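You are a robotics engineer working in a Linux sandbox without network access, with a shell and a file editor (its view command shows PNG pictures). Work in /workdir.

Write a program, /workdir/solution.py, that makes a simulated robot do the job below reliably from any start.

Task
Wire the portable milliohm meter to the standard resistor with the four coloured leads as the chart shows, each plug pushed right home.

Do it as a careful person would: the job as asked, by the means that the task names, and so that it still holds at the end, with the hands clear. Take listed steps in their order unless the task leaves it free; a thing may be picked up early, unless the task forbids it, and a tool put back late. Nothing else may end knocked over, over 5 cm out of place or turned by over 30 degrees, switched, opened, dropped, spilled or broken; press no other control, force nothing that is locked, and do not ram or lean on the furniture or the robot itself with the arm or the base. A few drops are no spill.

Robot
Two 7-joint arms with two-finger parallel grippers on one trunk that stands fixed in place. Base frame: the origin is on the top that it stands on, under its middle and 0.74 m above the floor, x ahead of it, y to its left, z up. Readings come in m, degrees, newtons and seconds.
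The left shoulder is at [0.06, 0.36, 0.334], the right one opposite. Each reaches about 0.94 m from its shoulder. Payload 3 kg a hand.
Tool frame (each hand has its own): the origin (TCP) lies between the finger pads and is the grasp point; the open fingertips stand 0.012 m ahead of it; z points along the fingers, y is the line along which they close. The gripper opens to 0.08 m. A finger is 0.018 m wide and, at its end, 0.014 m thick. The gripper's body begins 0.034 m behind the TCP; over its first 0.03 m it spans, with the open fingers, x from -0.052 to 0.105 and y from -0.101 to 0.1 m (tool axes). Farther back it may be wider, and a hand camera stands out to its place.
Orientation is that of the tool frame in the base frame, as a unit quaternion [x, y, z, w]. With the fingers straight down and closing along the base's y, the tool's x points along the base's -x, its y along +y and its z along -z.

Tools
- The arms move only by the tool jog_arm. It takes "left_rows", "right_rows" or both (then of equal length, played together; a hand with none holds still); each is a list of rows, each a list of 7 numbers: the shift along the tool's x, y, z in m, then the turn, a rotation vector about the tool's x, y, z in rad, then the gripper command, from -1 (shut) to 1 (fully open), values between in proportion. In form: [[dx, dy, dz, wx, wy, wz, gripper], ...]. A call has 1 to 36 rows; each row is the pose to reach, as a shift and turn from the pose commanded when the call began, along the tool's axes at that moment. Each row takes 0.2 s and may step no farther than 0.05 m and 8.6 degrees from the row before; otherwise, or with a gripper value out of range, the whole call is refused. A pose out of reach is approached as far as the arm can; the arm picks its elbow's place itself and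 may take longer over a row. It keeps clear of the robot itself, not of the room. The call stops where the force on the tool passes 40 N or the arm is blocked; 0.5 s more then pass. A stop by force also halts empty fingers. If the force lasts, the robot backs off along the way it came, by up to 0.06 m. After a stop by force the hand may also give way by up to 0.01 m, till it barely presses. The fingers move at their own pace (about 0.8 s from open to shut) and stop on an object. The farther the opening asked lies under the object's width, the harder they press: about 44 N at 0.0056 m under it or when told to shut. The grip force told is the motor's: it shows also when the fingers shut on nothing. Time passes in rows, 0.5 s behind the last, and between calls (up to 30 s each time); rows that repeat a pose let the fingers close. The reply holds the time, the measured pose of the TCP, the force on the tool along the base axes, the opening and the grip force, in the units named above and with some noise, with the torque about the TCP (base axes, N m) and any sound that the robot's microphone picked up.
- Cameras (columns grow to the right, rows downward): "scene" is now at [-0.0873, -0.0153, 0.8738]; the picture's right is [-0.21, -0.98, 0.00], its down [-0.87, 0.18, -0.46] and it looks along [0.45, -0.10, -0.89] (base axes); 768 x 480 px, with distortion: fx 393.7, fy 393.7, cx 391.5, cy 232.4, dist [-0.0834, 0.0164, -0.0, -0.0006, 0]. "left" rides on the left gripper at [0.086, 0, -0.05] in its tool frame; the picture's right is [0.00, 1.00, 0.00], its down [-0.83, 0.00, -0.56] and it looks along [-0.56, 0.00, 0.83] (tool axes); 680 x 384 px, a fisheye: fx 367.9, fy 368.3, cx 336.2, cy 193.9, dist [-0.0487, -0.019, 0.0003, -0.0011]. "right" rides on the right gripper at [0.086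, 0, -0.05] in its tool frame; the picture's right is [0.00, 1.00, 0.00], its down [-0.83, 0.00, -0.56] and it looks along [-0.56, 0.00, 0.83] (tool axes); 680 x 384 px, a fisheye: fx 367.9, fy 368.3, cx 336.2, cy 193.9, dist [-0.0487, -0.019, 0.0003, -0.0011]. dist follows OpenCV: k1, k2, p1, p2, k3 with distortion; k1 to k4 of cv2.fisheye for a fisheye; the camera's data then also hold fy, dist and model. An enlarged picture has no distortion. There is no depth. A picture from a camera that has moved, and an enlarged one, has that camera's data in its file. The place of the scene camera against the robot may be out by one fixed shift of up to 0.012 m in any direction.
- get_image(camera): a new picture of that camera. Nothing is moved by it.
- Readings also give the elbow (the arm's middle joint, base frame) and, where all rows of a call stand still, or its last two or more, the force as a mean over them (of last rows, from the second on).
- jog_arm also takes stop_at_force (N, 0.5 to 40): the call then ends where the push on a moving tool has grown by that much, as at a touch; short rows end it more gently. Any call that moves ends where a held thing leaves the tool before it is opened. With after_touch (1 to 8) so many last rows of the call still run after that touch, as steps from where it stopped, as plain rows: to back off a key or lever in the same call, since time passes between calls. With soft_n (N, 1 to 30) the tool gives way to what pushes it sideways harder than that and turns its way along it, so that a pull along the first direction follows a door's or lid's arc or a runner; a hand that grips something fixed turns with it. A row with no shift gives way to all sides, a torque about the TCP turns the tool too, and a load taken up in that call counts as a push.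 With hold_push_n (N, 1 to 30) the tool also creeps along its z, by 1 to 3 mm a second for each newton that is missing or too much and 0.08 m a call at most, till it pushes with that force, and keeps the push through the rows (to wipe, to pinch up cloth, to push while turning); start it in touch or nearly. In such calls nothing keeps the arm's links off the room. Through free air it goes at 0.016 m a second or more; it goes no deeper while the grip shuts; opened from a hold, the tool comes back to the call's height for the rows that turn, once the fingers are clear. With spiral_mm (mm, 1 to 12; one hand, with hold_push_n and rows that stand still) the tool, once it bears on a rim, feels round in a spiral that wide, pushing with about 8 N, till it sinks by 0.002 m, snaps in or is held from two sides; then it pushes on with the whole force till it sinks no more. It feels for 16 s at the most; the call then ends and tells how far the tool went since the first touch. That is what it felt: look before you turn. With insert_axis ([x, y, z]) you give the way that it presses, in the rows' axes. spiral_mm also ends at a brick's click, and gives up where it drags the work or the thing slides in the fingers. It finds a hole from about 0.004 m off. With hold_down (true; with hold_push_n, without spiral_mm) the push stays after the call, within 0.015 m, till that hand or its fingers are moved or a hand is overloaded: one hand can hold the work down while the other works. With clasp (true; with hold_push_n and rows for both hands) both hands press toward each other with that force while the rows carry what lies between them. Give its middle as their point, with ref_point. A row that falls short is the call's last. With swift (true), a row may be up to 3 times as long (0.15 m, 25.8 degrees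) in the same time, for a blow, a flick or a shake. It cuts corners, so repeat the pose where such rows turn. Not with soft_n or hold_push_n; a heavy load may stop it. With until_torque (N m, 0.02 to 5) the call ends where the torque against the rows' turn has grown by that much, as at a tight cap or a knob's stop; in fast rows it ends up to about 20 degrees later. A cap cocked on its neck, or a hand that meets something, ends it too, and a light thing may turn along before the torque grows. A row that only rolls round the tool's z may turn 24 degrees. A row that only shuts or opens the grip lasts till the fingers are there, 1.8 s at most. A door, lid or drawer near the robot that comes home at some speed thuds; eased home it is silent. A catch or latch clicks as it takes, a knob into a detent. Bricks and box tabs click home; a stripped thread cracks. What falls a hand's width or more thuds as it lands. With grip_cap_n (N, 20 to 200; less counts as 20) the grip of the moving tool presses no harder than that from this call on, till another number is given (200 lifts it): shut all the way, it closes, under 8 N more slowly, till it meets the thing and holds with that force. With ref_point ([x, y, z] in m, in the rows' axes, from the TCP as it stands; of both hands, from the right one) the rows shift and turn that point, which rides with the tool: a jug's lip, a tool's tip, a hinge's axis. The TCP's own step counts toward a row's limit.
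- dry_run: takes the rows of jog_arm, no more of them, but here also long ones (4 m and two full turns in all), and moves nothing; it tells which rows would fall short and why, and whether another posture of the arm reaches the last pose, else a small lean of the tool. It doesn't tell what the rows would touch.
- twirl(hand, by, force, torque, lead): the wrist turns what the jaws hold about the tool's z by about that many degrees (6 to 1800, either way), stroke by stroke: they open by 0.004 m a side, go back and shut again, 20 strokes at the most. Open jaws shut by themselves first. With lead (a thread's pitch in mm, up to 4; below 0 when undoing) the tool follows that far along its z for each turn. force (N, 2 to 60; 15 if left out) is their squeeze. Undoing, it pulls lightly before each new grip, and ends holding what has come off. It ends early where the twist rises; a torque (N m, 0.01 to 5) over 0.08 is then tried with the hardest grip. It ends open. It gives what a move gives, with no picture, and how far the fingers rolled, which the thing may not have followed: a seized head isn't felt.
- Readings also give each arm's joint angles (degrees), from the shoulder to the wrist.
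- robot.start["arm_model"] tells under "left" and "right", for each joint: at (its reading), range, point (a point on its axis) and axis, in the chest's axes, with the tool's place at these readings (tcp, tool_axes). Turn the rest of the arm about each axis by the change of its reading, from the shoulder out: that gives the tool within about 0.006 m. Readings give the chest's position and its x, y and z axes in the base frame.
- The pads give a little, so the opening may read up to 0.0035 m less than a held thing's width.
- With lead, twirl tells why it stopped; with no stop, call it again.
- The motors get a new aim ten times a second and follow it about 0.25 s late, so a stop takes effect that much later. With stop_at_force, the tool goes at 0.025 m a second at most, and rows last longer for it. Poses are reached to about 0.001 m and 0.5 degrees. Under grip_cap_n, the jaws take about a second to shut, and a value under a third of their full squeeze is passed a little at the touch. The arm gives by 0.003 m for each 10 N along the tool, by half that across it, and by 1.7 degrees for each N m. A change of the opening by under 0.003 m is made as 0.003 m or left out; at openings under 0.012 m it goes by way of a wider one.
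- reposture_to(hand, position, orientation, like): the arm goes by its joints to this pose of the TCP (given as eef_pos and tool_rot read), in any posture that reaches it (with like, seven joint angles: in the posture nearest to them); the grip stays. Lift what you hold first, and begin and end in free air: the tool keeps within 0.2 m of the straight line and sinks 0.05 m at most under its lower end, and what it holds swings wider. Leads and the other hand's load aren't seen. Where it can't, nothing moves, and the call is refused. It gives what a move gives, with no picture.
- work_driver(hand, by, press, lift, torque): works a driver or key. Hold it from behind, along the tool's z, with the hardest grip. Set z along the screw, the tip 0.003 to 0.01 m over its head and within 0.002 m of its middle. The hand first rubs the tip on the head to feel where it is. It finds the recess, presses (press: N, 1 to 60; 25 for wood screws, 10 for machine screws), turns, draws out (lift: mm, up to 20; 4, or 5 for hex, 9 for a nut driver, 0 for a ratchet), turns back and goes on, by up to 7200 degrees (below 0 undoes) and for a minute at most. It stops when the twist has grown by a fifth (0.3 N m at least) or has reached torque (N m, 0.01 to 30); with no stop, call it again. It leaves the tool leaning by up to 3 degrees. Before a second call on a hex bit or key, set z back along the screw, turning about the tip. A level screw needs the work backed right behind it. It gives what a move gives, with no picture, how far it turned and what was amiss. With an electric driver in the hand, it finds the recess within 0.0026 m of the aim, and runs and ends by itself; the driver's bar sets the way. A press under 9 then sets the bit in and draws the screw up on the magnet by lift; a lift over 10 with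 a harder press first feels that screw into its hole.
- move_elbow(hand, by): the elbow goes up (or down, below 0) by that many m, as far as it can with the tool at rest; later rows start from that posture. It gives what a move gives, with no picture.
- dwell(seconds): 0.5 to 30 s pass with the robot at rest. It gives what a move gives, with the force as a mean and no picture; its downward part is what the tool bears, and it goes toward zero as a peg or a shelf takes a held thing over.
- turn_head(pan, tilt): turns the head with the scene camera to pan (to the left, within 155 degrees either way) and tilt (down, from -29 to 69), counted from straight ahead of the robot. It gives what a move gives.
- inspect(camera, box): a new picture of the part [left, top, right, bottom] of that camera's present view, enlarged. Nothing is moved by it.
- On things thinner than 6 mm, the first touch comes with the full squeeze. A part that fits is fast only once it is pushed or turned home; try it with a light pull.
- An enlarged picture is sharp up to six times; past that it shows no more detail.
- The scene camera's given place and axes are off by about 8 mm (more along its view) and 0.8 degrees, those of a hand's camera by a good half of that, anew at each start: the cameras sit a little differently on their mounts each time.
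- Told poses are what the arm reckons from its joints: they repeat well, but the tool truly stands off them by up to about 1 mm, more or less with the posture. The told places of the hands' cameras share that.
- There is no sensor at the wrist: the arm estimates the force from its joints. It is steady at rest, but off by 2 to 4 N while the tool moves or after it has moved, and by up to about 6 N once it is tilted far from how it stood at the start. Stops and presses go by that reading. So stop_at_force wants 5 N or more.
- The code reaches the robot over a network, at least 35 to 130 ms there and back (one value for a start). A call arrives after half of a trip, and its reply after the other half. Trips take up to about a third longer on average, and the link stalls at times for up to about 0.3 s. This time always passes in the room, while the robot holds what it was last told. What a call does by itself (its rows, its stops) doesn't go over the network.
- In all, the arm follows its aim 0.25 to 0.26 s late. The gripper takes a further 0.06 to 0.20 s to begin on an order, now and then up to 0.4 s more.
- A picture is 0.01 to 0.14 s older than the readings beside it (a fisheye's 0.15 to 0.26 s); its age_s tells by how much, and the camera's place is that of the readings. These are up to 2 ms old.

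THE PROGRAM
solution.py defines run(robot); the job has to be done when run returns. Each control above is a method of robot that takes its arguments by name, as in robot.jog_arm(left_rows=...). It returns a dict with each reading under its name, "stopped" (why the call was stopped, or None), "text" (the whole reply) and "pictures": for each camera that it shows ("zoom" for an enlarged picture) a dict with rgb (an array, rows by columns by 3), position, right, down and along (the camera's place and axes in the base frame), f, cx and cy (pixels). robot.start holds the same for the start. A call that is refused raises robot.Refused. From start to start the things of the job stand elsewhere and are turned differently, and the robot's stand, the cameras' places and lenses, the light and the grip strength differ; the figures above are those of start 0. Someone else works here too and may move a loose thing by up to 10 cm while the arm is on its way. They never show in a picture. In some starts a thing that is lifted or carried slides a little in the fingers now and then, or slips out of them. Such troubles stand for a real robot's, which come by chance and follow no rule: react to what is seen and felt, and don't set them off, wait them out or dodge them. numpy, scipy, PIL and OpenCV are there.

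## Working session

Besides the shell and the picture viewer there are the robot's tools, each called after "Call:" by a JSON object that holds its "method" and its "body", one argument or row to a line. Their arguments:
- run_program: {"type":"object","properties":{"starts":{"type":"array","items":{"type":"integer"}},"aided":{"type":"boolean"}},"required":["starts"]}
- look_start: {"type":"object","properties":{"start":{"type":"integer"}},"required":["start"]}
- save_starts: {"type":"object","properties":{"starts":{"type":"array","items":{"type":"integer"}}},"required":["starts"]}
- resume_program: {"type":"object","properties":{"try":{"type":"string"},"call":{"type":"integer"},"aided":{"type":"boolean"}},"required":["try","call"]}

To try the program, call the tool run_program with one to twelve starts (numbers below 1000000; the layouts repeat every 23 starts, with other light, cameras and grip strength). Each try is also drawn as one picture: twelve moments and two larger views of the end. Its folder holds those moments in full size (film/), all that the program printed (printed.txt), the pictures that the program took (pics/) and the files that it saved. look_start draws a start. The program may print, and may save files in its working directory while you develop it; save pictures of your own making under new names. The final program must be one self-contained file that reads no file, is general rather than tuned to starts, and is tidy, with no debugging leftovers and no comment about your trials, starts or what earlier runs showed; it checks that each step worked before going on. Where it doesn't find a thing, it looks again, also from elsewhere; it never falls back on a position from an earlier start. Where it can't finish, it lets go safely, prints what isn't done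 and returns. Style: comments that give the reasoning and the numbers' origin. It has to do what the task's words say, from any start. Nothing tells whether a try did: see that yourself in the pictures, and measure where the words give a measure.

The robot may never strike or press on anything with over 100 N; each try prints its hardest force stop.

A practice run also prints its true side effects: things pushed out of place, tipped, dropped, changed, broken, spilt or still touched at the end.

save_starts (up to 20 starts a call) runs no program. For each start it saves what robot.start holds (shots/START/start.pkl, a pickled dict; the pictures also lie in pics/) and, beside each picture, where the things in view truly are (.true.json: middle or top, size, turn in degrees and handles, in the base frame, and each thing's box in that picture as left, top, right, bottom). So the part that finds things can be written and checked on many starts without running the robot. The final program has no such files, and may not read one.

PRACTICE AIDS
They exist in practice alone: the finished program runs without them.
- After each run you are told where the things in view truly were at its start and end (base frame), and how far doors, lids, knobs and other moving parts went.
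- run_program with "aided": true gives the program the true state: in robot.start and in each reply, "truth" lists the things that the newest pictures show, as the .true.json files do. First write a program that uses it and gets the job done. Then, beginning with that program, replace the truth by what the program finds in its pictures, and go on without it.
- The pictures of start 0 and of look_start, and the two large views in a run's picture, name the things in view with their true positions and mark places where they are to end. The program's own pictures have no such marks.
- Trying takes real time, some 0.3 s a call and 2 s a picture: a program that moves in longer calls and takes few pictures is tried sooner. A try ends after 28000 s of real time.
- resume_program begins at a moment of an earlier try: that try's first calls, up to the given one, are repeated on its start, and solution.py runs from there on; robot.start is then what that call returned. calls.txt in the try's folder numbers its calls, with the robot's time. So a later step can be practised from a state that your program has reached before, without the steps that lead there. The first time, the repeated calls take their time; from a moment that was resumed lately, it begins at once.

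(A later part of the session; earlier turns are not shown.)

View /tmp/m1.png

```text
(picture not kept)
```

```bash
cd /workdir; wc -l src/*; cat src/60_job.py
```

```text
  112 src/10_geometry.py
  142 src/20_sockets.py
  269 src/30_plugs.py
  253 src/40_arms.py
   97 src/50_bench.py
   78 src/55_grasps.py
  579 src/60_job.py
 1530 total


# ---------------------------------------------------------------------------- the job

# The hand works from behind a socket, so the resistor's front row (green, yellow) comes first. Green
# lies lowest, or its slack and black's would stand out as far as the right arm's foot.
ORDER = ("green", "yellow", "black", "red")
IN_FRONT = {"black": ["P2"], "red": ["P1"]}
MOST_SETBACKS = 10
# Where the pin is tried, from the aim: a socket draws it in from about 1 mm off. The aim is least
# sure along x, where the plug may also turn in the fingers.
HOPS = 0.0014 * np.array([(0, 0, 0), (1, 0, 0), (-1, 0, 0), (0, 1, 0), (0, -1, 0), (2, 0, 0), (-2, 0, 0)])
# Dark corners and loops of cord score up to 0.47, plugs in plain view 0.6 and more.
SURE_SCORE = 0.52
# With the TCP this high, a lead (0.49 m of cord and a plug) hangs clear of the bench.
HANGING_HEIGHT = 0.58
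# Drawn up between two sockets 0.19 m apart, a cord is taut at 0.34 m.
CORD_REACH = 0.35
# A plug takes up to about 25 N.
PUSH_FORCE = 30.0
# A plug's height is measured to about 0.3 mm; on a cord it stands 2 mm off home at least.
HOME_GAP = 0.0011
# Turns (degrees) that work a cord out from under a plug, and keep the gripper off the plugs next to it.
TWISTS = (0, 0, 0, 0, 0, 7, 14, 21, 14, 7, 0, -7, -14, -21, -14, -7, 0, 0)
# A standing plug is taken as with this tilt, so that the hand's camera stays above the panel.
REGRIP_TILT = 58.0


class Entangled(Exception):
    """A hand cannot leave without dragging the kit along."""


class Job:
    def __init__(self, robot):
        readings = dict(robot.start)
        self.arms = [Arm(robot, readings, side) for side in ("left", "right")]
        self.troubles = (Setback, robot.Refused)
        self.bench = None
        self.sides = {}
        self.surveys = {}
        self.failed_grasps = []
        self.awkward_places = []
        self.in_hand = None
        self.crossings = {}
        self.not_home = set()
        self.setbacks = dict.fromkeys(ORDER, 0)

    def other(self, arm):
        return self.arms[arm is self.arms[0]]

    def nearest_arm(self, place):
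        return self.arms[int(place[1] < self.bench.beside_board(0, 0.0))]

    def rest(self, arm):
        """Takes an arm out to its own side, where it leaves the other the whole board."""
        pose = np.array([*(arm.base + 0.36 * heading(arm.sign * 65.0)), arm.sign * 65.0, 20.0])
        if not arm.is_at(pose):
            arm.swing(pose)

    # ------------------------------------------------------------------------ the kit

    def prepare(self):
        for arm in self.arms:
            # The hands start as low as the chart's top, and a swing may dip by 5 cm.
            arm.move(shifted(arm.pose(), max(0.35 - arm.pose()[2], 0.0) * UP))
            self.rest(arm)
        found = [self.calibrate(arm) for arm in self.arms]
        self.bench = Bench({name: (found[0][name] + found[1][name]) / 2 for name in PANEL_HALF})

    def find_kit(self, arm):
        """Searches the part of the bench that both arms reach."""
        for x, y in ((0.32, -0.10), (0.28, -0.22), (0.36, 0.05), (0.45, -0.10), (0.30, 0.20)):
            arm.swing(viewpoint([x, y, PANEL_HEIGHT], 0.33, 0.0, CAMERA_DOWN_TILT))
            view = arm.look()
            collars = find_collars(view, (x, y), (0.18, 0.36))
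            panels = {name: find_panel(view, collars, name) for name in PANEL_HALF}
            if all(pose is not None for pose in panels.values()):
                return view, Bench(panels)
        raise Setback("the meter and the resistor were not found")

    def calibrate(self, arm):
        """Finds the error of an arm's camera, and gives the panels' poses as that arm sees them."""
        view, bench = self.find_kit(arm)
        middle = bench.middle()
        views = [view]
        for pose in (viewpoint(middle, 0.24, -90.0 * arm.sign, 10.0),
                     viewpoint(middle, 0.20, -180.0 * arm.sign, 0.0),
                     np.array([*(middle + (0.06, 0.0, 0.13)), -180.0 * arm.sign, -39.0])):
            if arm.reaches(arm.roomy(pose)):
                arm.move(arm.roomy(pose))
                views.append(arm.look())
        bench.travel(arm, shifted(arm.pose(), 0.12 * UP))
        self.rest(arm)
        sightings = []
        for view in views:
            pairs = [(name, view.project(place)) for place, _ in find_collars(view, middle, (0.09, 0.22))
                     for name in SOCKETS if np.linalg.norm(place - bench.socket(name)) < 0.021]
            if pairs:
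                sightings.append((view.picture, *zip(*pairs)))
        arm.mount, panels = calibrate(sightings, bench.panels)
        #@ print("CAL", arm.mount, panels, [len(s[1]) for s in sightings])
        return panels

    def check_kit(self, colour):
        """Looks for a panel that has moved and for plugs that have come out. The camera goes straight
        above each socket of that lead, so that any cord which runs over one shows on its collar."""
        arm = self.nearest_arm(np.mean([self.bench.socket(name) for name in CHART[colour]], 0))
        self.rest(self.other(arm))
        arm.opening = FULL_OPENING
        for name, go in zip(CHART[colour], (arm.swing, arm.move)):
            panel = SOCKETS[name][0]
            go(arm.roomy(pose_with(CAMERA_PLACE, self.bench.socket(name) + 0.32 * UP, 0.0, 48.0)))
            view = arm.look(on_panel(self.bench.panels[panel], (0.0, 0.0)), 0.17)
            #@ before = self.bench.panels[panel]
            self.bench.follow(view, panel)
            #@ bare = self.bench.bare_sockets(view, panel); print("MOVED" if np.any(self.bench.panels[panel] != before) else "OUT" if bare & self.bench.seated else "BARE", sorted(bare), self.bench.panels[panel])
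            self.bench.seated -= self.bench.bare_sockets(view, panel)
            self.crossings[name] = covered_spots(view, self.bench.socket(name))
        self.not_home &= self.bench.seated

    # ------------------------------------------------------------------------ taking up a plug

    def survey(self, sign, x, turn):
        """Three views of the bench to the left of the board (sign 1), to its right, or of the kit (0).
        With the hand turned inward by 90 degrees, the pictures' long side runs along x."""
        middle = np.array([x, self.bench.beside_board(sign, 0.2), 0.0])
        arm = self.arms[int(middle[1] < 0.0)]
        yaw = -turn * arm.sign
        self.rest(self.other(arm))
        arm.opening = FULL_OPENING
        views = []
        for way, offset, tilt in ((0.0, 0.05, 52.0), (90.0, 0.07, 42.0), (-90.0, 0.07, 42.0)):
            pose = arm.roomy(viewpoint(middle + offset * heading(yaw + way), 0.42, yaw, tilt))
            (arm.move if views else arm.swing)(pose)
            views.append(arm.look())
        return views, middle

    def is_loose(self, plug):
        """Tells a loose plug from one in its socket, and from marks on the panels' walls. One that
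        lies on a known top is set to that top's height, which is surer than the measured one."""
        lying = self.bench.height(plug.middle) + BODY_HALF_WIDTH
        if abs(plug.middle[2] - lying) < 0.0105:
            plug.middle[2] = lying
        return plug.middle[2] >= lying and all(np.linalg.norm((plug.middle - self.bench.socket(name))[:2]) > 0.025
                                               for name in self.bench.seated)

    def grasp_options(self, target, loose):
        """The ways to take a plug or a piece of cord, as (cost, target, grasp)."""
        others = [plug for plug in loose if plug is not target]
        to_ends = [plug.middle - target.middle for plug in others if plug.colour == target.colour]
        options = []
        for grasp in all_grasps(self.arms):
            if isinstance(target, Cord):
                if grasp.fits_socket or grasp.off_body:
                    continue
                # A cord is the last resort. It is best taken near its plug, with the whole fingertips.
                cost = 9 + 20 * min(map(np.linalg.norm, to_ends), default=0.2) + grasp.tilt / 10
            else:
                # A doubtful find that does not lie on the bench top is seldom a plug.
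                cost = 12 * (target.score < SURE_SCORE and target.middle[2] > BOARD_HEIGHT)
            if grasp.is_open(self.bench, target, 0.003, others):
                cost += sum(3 + 2 * (grasp.tilt == tried.tilt) for place, tried in self.failed_grasps
                            if np.linalg.norm(place - target.middle) < 0.02)
                cost += 4.5 * (grasp.arm is not self.nearest_arm(target.middle))
                options.append((cost + grasp.cost(target) + 8 * (1 - target.score), target, grasp))
        return options

    def search(self, colour):
        """Searches the bench for a lead's loose end. Gives the ways to take it or its cord, best first."""
        signs = sorted((1, -1, 0), key=lambda sign: sign != self.sides.get(colour))
        options, sure = [], set()
        for (x, turn), sign in itertools.product(((0.31, 0.0), (0.38, 90.0), (0.22, 0.0)), signs):
            if colour in sure and sign != self.sides[colour]:
                continue
            try:
                views, middle = self.survey(sign, x, turn)
            except Setback:
                continue
            loose = [plug for any_colour in CHART for plug in locate_plugs(views, any_colour, middle, (0.28, 0.33))
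                     if self.is_loose(plug)]
            self.surveys[sign] = views, loose
            sure = {plug.colour for plug in loose if plug.score > SURE_SCORE}
            self.sides.update(dict.fromkeys(sure, sign))
            #@ print("SURVEY", sign, x, [(p.colour, p.middle.round(3).tolist(), round(yaw_of(-p.axis)), round(p.score, 2)) for p in loose])
            plugs = [plug for plug in loose if plug.colour == colour][:len(self.bench.free(CHART[colour]))]
            for target in plugs + locate_cords(views, colour, middle, (0.28, 0.33)):
                options += self.grasp_options(target, loose)
            if colour in sure and options:
                break
        return sorted(options, key=lambda option: option[0])

    def approach(self, colour):
        """Brings a hand over a lead's loose end, or failing that over its cord."""
        for _, target, grasp in self.search(colour)[:8]:
            arm, pose = grasp.arm, grasp.pose(target)
            #@ print("OPTION" if grasp.fits_socket else "TOW", type(target).__name__, round(_, 1), target.middle.round(3), arm.side, grasp.turn, grasp.tilt, grasp.off_body)
            self.rest(self.other(arm))
            arm.opening = grasp.opening + 0.006
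            self.failed_grasps.append((target.middle, grasp))
            self.bench.travel(arm, pose)
            if arm.reaches(shifted(pose, 0.04 * UP), pose):
                # Not all that stands on and round the bench is known, so the hand feels its way down.
                if arm.feel(shifted(pose, 0.04 * UP), 15.0, 0.02):
                    raise Setback(f"something stands over the {colour} lead")
                return target, grasp
        raise Setback(f"the {colour} lead could not be reached")

    def look_closely(self, arm, plug):
        view = arm.look(plug.middle, 0.05)
        for near in spot_plugs(view, plug.colour, plug.middle, (0.04, 0.04), plug.middle[2]):
            if np.linalg.norm(near.middle - plug.middle) < 0.015 and near.axis @ plug.axis > 0.9:
                return max((fit_plug(view, guess, UP, 0.005, 12.0) for guess in (near, near.on_edge())),
                           key=lambda fit: fit.score)
        raise Setback(f"the {plug.colour} plug is not where it was seen")

    def take(self, target, grasp):
        arm, pose = grasp.arm, grasp.pose(target)
        arm.opening = grasp.opening
        arm.move(shifted(pose, 0.018 * UP), step=0.01)
        arm.feel(pose, 8.0)
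        # Fingers that stand on a cord stop 3 mm short, and still take the plug.
        if arm.pose()[2] > pose[2] + (0.0035 if grasp.fits_socket else 0.007):
            raise Setback(f"something is in the way at the {target.colour} lead")
        if not grasp.has_caught(target, arm.grip(0.0)):
            arm.grip(GRASP_OPENING)
            raise Setback(f"the fingers did not close on the {target.colour} lead alone")
        self.failed_grasps.pop()
        self.in_hand = target, grasp

    def tow(self, cord, grasp):
        """Draws a plug that no finger gets beside into the open, by its cord. The cord is let fall
        from low down; laid down, it would coil round the fingers."""
        arm = grasp.arm
        self.take(cord, grasp)
        way = (self.bench.kit[0] + 0.08, self.bench.beside_board(self.nearest_arm(cord.middle).sign, 0.2)) - cord.middle[:2]
        # Little slack is sure to be left toward a plug that is in its socket.
        pull = np.append(way * min(1.0, 0.08 / np.linalg.norm(way)), 0.12)
        arm.feel(shifted(arm.pose(), pull), 10.0, 0.02)
        arm.grip(2 * GRASP_OPENING)
        self.in_hand = None
        self.lift(arm)

    def drawback(self, place):
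        """How badly a plug would lie there: out of reach, by other plugs or the arm's foot, or off the bare bench."""
        arm = self.nearest_arm(place.middle)
        views, loose = self.surveys.get(arm.sign, ((), ()))
        patch = level_grid(place.middle, (0.06, 0.04), 0.002, PIN_RADIUS, yaw_of(place.axis))
        bare = max((view.sample(patch, np.maximum(colour_map(view, "blue"), colour_map(view, place.colour))).mean()
                    for view in views), default=0.0)
        shunned = self.awkward_places + [plug.middle for plug in loose if plug.colour != place.colour]
        crowding = sum(ramp(np.linalg.norm(other - place.middle), 0.12, 0.03) for other in shunned)
        crowding += 2 * ramp(np.linalg.norm((arm.base - place.middle)[:2]), 0.24, 0.14)
        # Once it is let go, the cord may turn the plug by up to 40 degrees.
        blocked = sum(not Grasp(arm, turn).is_open(self.bench, place, 0.02) for turn in range(-40, 41, 20))
        return blocked + 3 * crowding + 20 * (1 - bare)

    def parking_places(self, colour, near):
        """Where a plug could lie in the open, best first, within its cord's length (0.49 m) of its socket.
        The slack is to bulge away from the robot: a pin that points away from the shoulder is out of reach."""
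        seated = self.bench.seated.intersection(CHART[colour])
        anchor = min((self.bench.socket(name) * (1, 1, 0) for name in seated or CHART[colour]),
                     key=lambda socket: np.linalg.norm(socket - near))
        places = [Plug(colour, anchor + distance * heading(sign * bearing) + BODY_HALF_WIDTH * UP,
                       level_axes(heading(sign * (bearing + 35.0))))
                  for bearing in (70, 55, 85, 100) for distance in (0.35, 0.31, 0.38) for sign in (1, -1)]
< truncated lines 275-323 >
...rd arches out of the plug, and hangs 8 cm from the TCP.
        over = np.array([*(place.tip - 0.08 * heading(end[3]))[:2], HANGING_HEIGHT, end[3], 0.0])
        self.bench.travel(arm, shifted(start, TRAVEL_HEIGHT * UP),
                          np.array([*(start + over)[:2] / 2, HANGING_HEIGHT, 0.7 * start[3] + 0.3 * end[3], 10.0]))
        self.bench.travel(arm, over)
        # Touching down stops the plug's swing; the cord is then paid out the way it is to lie.
        arm.move(shifted(over, -0.11 * UP), step=0.02)
        #@ self.arms[0].robot.get_image(camera="scene"); print("HANG", place.middle, round(yaw_of(-place.axis)), over, round(self.drawback(place), 1))
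        self.bench.travel(arm, shifted(over, -0.22 * place.axis - 0.2 * UP), end)

    def carry_second(self, arm, socket, twin, end):
        """Carries a lead's second plug. High behind the first one, the cord comes off the panels and
        cannot wind round the fingers. Coming down in front of the board then leaves the slack there,
        clear of the sockets and at least 0.17 m inward of the arms' feet."""
        front = max(self.bench.kit[0] - 0.14, 0.15)
        inward = abs(arm.base[1]) - 0.17
        high, low = np.clip([0.75 * twin[1] + 0.25 * socket[1], 0.3 * twin[1] + 0.7 * socket[1]], -inward, inward)
        yaw = arm.easy_yaw(socket, 180.0)
        self.bench.travel(arm, np.array([twin[0] + 0.05, twin[1], 0.39, yaw, -40.0]))
        self.bench.travel(arm, np.array([front, high, 0.35, yaw, -40.0]),
                          np.array([front, low, TRAVEL_HEIGHT, yaw, -40.0]), end)

    def watch_post(self, watcher, target, twin):
        """From where the idle hand sees a plug at target from the side, against the plain bench and
        not in line with its twin."""
        backdrop = self.bench.beside_board(-watcher.sign, 0.24)
        tilt = 90.0 + CAMERA_DOWN_TILT - np.degrees(np.arctan2(target[2], abs(backdrop - target[1])))
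        for slant, distance in sorted(itertools.product((0, 10, 20, 30), (0.30, 0.38, 0.46)),
                                      key=lambda pair: pair[0] + 150 * pair[1]):
            pose = viewpoint(target, distance, watcher.sign * (90.0 - slant), tilt)
            if (watcher.stretch(pose) > 0.27 and not watcher.is_cramped(pose) and self.bench.clearance(pose, 0.02) > 0.03
                    and abs((twin - target) @ tool_axes(pose)[:, 1]) > 0.02):
                break
        return pose

    def take_aim(self, arm, held, name):
        """Measures how the plug now sits in the fingers, and where its socket is. Gives both, or
        None if either is hidden. Each camera is trusted across its line of sight only."""
        arm.settle()
        pose = arm.pose()
        axes = tool_axes(pose)
        watcher = self.other(arm)
        socket = self.bench.socket(name)
        view = arm.look(socket, 0.035)
        own = self.bench.sockets_seen(view, socket, 0.03)
        collar, share = fit_collar(view, socket + own.get(name, 0.0))
        if share > 0.4:
            own[name] = collar - socket
            if not is_bare(view, collar):
                self.crossings[name] = covered_spots(view, collar)
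        view = watcher.look(socket + [(0.0, 0.05, 0.0), (0.0, -0.05, 0.0), (0.05, 0.0, 0.0)], 0.025)
        across = self.bench.sockets_seen(view, socket, 0.13)
        guess = turned_in_hand(held, 5.0).out_of(pose[:3], axes)
        view = watcher.look(guess.middle, 0.04)
        if across:
            # The watcher sees the plug as far off as it sees the nearest socket.
            view.origin -= across[min(across, key=lambda other: np.linalg.norm(self.bench.socket(other) - socket))]
        seen = fit_plug(view, guess, axes[:, 1], 0.008, 25.0)
        #@ s = seen.into(pose[:3], axes); print("SEEN %.0f s%.0f" % (pitch_of(s), seen.score * 100), (s.middle[::2] * 1000).round(1), "own", [(v * 1000).round(1)[:2] for n, v in own.items()], "acr", len(across), "" if pin_shows(view, seen) else "NOPIN")
        if not pin_shows(view, seen) or name not in {**own, **across}:
            return None
        return seen.into(pose[:3], axes), socket + (own.get(name, np.zeros(3)) @ axes[:, 1]) * axes[:, 1]

    def sideways_error(self, arm, held, socket):
        """With the pin just over the socket, the hand's own camera sees both at once. Gives by how
        much the aim has to go to the side, or nothing if either is hidden."""
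        view = arm.look(socket + 0.016 * UP, 0.028)
        pose = arm.pose()
        side = tool_axes(pose)[:, 1]
        plug = held.out_of(pose[:3], tool_axes(pose))
        collar, seen = fit_collar(view, socket)
        pin = fit_plug(view, plug, np.cross(plug.axis, side), 0.003, 5.0)
        #@ print("SIDE %.1f %.1f" % ((collar - socket) @ side * 1000, (pin.tip - plug.tip) @ side * 1000), round(seen, 2), pin_shows(view, pin))
        return (seen > 0.4 and pin_shows(view, pin)) * (collar - socket - pin.tip + plug.tip) @ side * side

    def plough(self, arm, home, spots):
        """Pushes a cord that runs over the socket aside with the plug, its pin 2 mm clear of the panel.
        Coming straight down, the plug would pinch that cord."""
        way = np.cross(UP, np.linalg.svd(spots - spots.mean(0))[2][0])
        way *= np.copysign(1.0, way @ spots.mean(0))
        low = shifted(home, (PIN_LENGTH + 0.002) * UP)
        start, end = ([low, *itertools.takewhile(lambda pose: self.bench.clearance(pose, 0.002) > 0.0,
                                                 np.linspace(low, shifted(low, reach * way), 10))][-1]
                      for reach in (-0.018, 0.045))
        #@ print("PLOUGH", len(spots), (spots.mean(0) * 1000).round(1), ((start - low)[:2] * 1000).round(), ((end - low)[:2] * 1000).round())
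        arm.move(shifted(start, 0.05 * UP))
        if not arm.feel(start, 6.0):
            arm.feel(end, 6.0)
        arm.move(shifted(arm.pose(), 0.003 * UP), shifted(home, 0.021 * UP), step=0.008)

    def enter(self, arm, held, name, shown):
        """Sets the pin into the socket's mouth. Gives the hand's pose with the plug right home."""
        yaw = arm.easy_yaw(shown[:3], self.bench.panels[SOCKETS[name][0]][2] + 180.0)
        for hop in HOPS:
            arm.move(shown)
            aim = self.take_aim(arm, held, name)
            if aim is None:
                # A turn to and fro swings the cord out of the line of sight.
                self.bench.travel(arm, shown + (-0.03, 0.0, 0.12, -30.0 * arm.sign, 0.0), shown)
                arm.move(shifted(shown, (0.0, 0.015, 0.0)))
                aim = self.take_aim(arm, held, name)
            if aim is None:
                raise Setback(f"the {held.colour} plug or socket {name} cannot be seen")
            held, socket = aim
            # Past 51 degrees the hand's camera would meet the panel; a socket rights a plug by 6 more.
            if not 22.0 < pitch_of(held) < 57.0:
                raise Setback(f"the {held.colour} plug has turned too far in the fingers")
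            home = pose_with(held.tip, socket + hop - (PIN_LENGTH + 0.0004) * UP, yaw, -min(pitch_of(held), 51.0))
            if len(self.crossings[name]):
                self.plough(arm, home, self.crossings[name])
            else:
                arm.move(shifted(home, 0.05 * UP), shifted(home, 0.021 * UP), step=0.012)
            home = shifted(home, self.sideways_error(arm, held, socket))
            arm.move(shifted(home, 0.019 * UP))
            arm.heard_snap = False
            # On the rim the pin stops 16 mm short of home, in the mouth 10 mm.
            arm.feel(shifted(home, 0.009 * UP), 6.0, 0.0015)
            #@ print("LEFT", ((arm.pose() - home)[:3] * 1000).round(1))
            if arm.pose()[2] < home[2] + 0.013:
                return home
        raise Setback(f"the {held.colour} plug did not find socket {name}")

    def press(self, arm, name, twist=False):
        """Pushes straight down until the hand sinks no more, then takes most of the load off."""
        pose, socket = arm.pose(), self.bench.socket(name)
        downward = (-UP @ tool_axes(pose)).tolist()
        if twist:
            pivot = (socket - pose[:3]) @ tool_axes(pose)
            arm.jog(arm.rows([pose_with(pivot, socket, pose[3] + turn, pose[4]) for turn in TWISTS]),
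                    hold_push_n=0.7 * PUSH_FORCE, insert_axis=downward)
        for _ in range(4):
            before = arm.pose()[2]
            arm.jog(np.zeros((6, 6)), hold_push_n=PUSH_FORCE, insert_axis=downward)
            if before - arm.pose()[2] < 0.0004:
                break
        # Leaning as it does, the arm gives by about 0.2 mm for each newton.
        arm.jog(arm.rows([shifted(arm.pose(), 0.00021 * max(arm.reading("contact_force")[2] - 3.0, 0.0) * UP)]))

    def push_home(self, arm, colour, name, home):
        """Presses a plug whose pin is in the socket's mouth, until it is seen to be right home."""
        if not arm.feel(shifted(home, -0.005 * UP), 9.0, 0.002) and not arm.heard_snap:
            raise Setback(f"the {colour} plug gave way in the fingers at socket {name}")
        socket = self.bench.socket(name)
        grasp = Grasp(arm, 0.0, REGRIP_TILT)
        hold = pose_with(grasp.holding(colour).tip, socket - PIN_LENGTH * UP, home[3], REGRIP_TILT - 90.0)
        for attempt in range(5):
            self.press(arm, name, twist=attempt + arm.heard_snap > 1)
            self.bench.seated.add(name)
            self.not_home.add(name)
            self.let_go(arm)
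            arm.move(drawn_back(hold, 0.04))
            gap = gap_under(arm.look(socket + 0.024 * UP, 0.032), colour, socket)
            #@ print("GAP", gap and round(gap * 1000, 1), "snap" * arm.heard_snap)
            if gap is None and not arm.heard_snap:
                self.bench.seated.remove(name)
                raise Setback(f"the {colour} plug did not stay in socket {name}")
            if gap is None or gap < (HOME_GAP if arm.heard_snap else HOME_GAP / 3):
                self.not_home.remove(name)
                return
            # Let go, the plug has righted itself in the socket; a new grip then pushes it straight.
            arm.feel(shifted(hold, min(gap, 0.005) * UP), 10.0)
            if arm.grip(0.0) < NARROWEST_FLAT:
                raise Setback(f"the {colour} plug could not be taken again in socket {name}")
            self.in_hand = Plug(colour, socket, level_axes(-UP)), grasp
        # A plug that has not latched comes out freely. Pulling harder than this would lift the panel.
        if not arm.feel(shifted(arm.pose(), PIN_LENGTH * UP), 9.0, 0.001):
            self.bench.seated.remove(name)
            raise Setback(f"the {colour} plug does not go home in socket {name}")
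        self.press(arm, name, twist=True)
        self.let_go(arm)

    def withdraw(self, arm):
        """Lifts the hand higher than a cord between two sockets reaches. One that has caught on it
        would drag the panels along, so the hand feels for that, and tips it off."""
        start = arm.pose()
        for turn in (0.0, 45.0, -45.0, 90.0, -90.0):
            if not arm.feel(shifted(arm.pose(), (CORD_REACH - arm.pose()[2]) * UP), 8.0, 0.02):
                return
            #@ print("SNAG")
            arm.opening = FULL_OPENING
            arm.move(np.array([*start[:2], TRAVEL_HEIGHT - 0.04, start[3] + turn, 0.0]))
        raise Entangled(f"a cord has caught on the {arm.side} hand")

    def connect(self, colour):
        """Puts one more plug of that lead into its socket."""
        self.check_kit(colour)
        arm, held = self.pick(colour)
        name, twin = sorted(CHART[colour], key=lambda name: (
            name in self.bench.seated, abs(self.bench.socket(name)[1] - arm.pose()[1])))
        watcher = self.other(arm)
        stage = self.bench.socket(name) + 0.085 * UP
        #@ print("=====", colour, name, arm.side)
        post = self.watch_post(watcher, stage, self.bench.socket(twin))
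        shown = pose_with(held.middle, stage, arm.easy_yaw(stage, post[3] + 90.0 * watcher.sign), -pitch_of(held))
        if twin in self.bench.seated:
            self.carry_second(arm, self.bench.socket(name), self.bench.socket(twin), shown)
        else:
            self.carry_first(arm, colour, shown)
        arm.move(shown)
        watcher.opening = FULL_OPENING
        watcher.swing(post)
        self.push_home(arm, colour, name, self.enter(arm, held, name, shown))
        self.withdraw(arm)

    # ------------------------------------------------------------------------ seeing it through

    def attempt(self, step, *arguments):
        """Runs a step and tells whether it worked."""
        try:
            step(*arguments)
        except self.troubles as trouble:
            print(f"Setback: {trouble}")
            return False
        return True

    def lift(self, arm):
        arm.move(shifted(arm.pose(), 0.025 * UP), step=0.005)
        self.bench.travel(arm, shifted(arm.pose(), max(0.28 - arm.pose()[2], 0.0) * UP))

    def clear_hands(self):
        """After a setback: lifts both hands, and lays down what one of them still holds."""
        for arm in self.arms:
            if arm.reading("width") < THINNEST_CORD:
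                arm.opening = GRASP_OPENING
            self.attempt(self.lift, arm)
        if self.in_hand:
            arm = self.in_hand[1].arm
            if arm.opening == 0.0 and not self.attempt(self.lay_down):
                self.attempt(self.let_go, arm)
            self.in_hand = None

    def unfinished(self):
        return [colour for colour in ORDER if self.bench is None or self.bench.free(CHART[colour])]

    def wire(self):
        in_a_row = dict.fromkeys(ORDER, 0)
        while True:
            colours = [colour for colour in self.unfinished() if self.setbacks[colour] < MOST_SETBACKS]
            if not colours:
                return
            # A lead that gives trouble thrice waits for the next, which may be what lies in its way.
            colour = min(colours, key=lambda colour: (len(self.bench.free(IN_FRONT.get(colour, ()))),
                                                      in_a_row[colour] // 3))
            if self.attempt(self.connect, colour):
                in_a_row = dict.fromkeys(ORDER, 0)
            else:
                in_a_row[colour] += 1
                self.setbacks[colour] += 1
                self.clear_hands()
            if not self.unfinished():
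                self.attempt(self.check_kit, colour)


def run(robot):
    job = Job(robot)
    try:
        if job.attempt(job.prepare) or job.attempt(job.prepare):
            job.wire()
        for arm in job.arms:
            job.attempt(job.rest, arm)
    except Entangled as trouble:
        print(f"Not done: {trouble}.")
    for colour in job.unfinished():
        print("Not done: the {} lead does not join {} and {}.".format(colour, *CHART[colour]))
    for name in sorted(job.not_home):
        print(f"Not done: the plug in socket {name} was not seen to be right home.")
```

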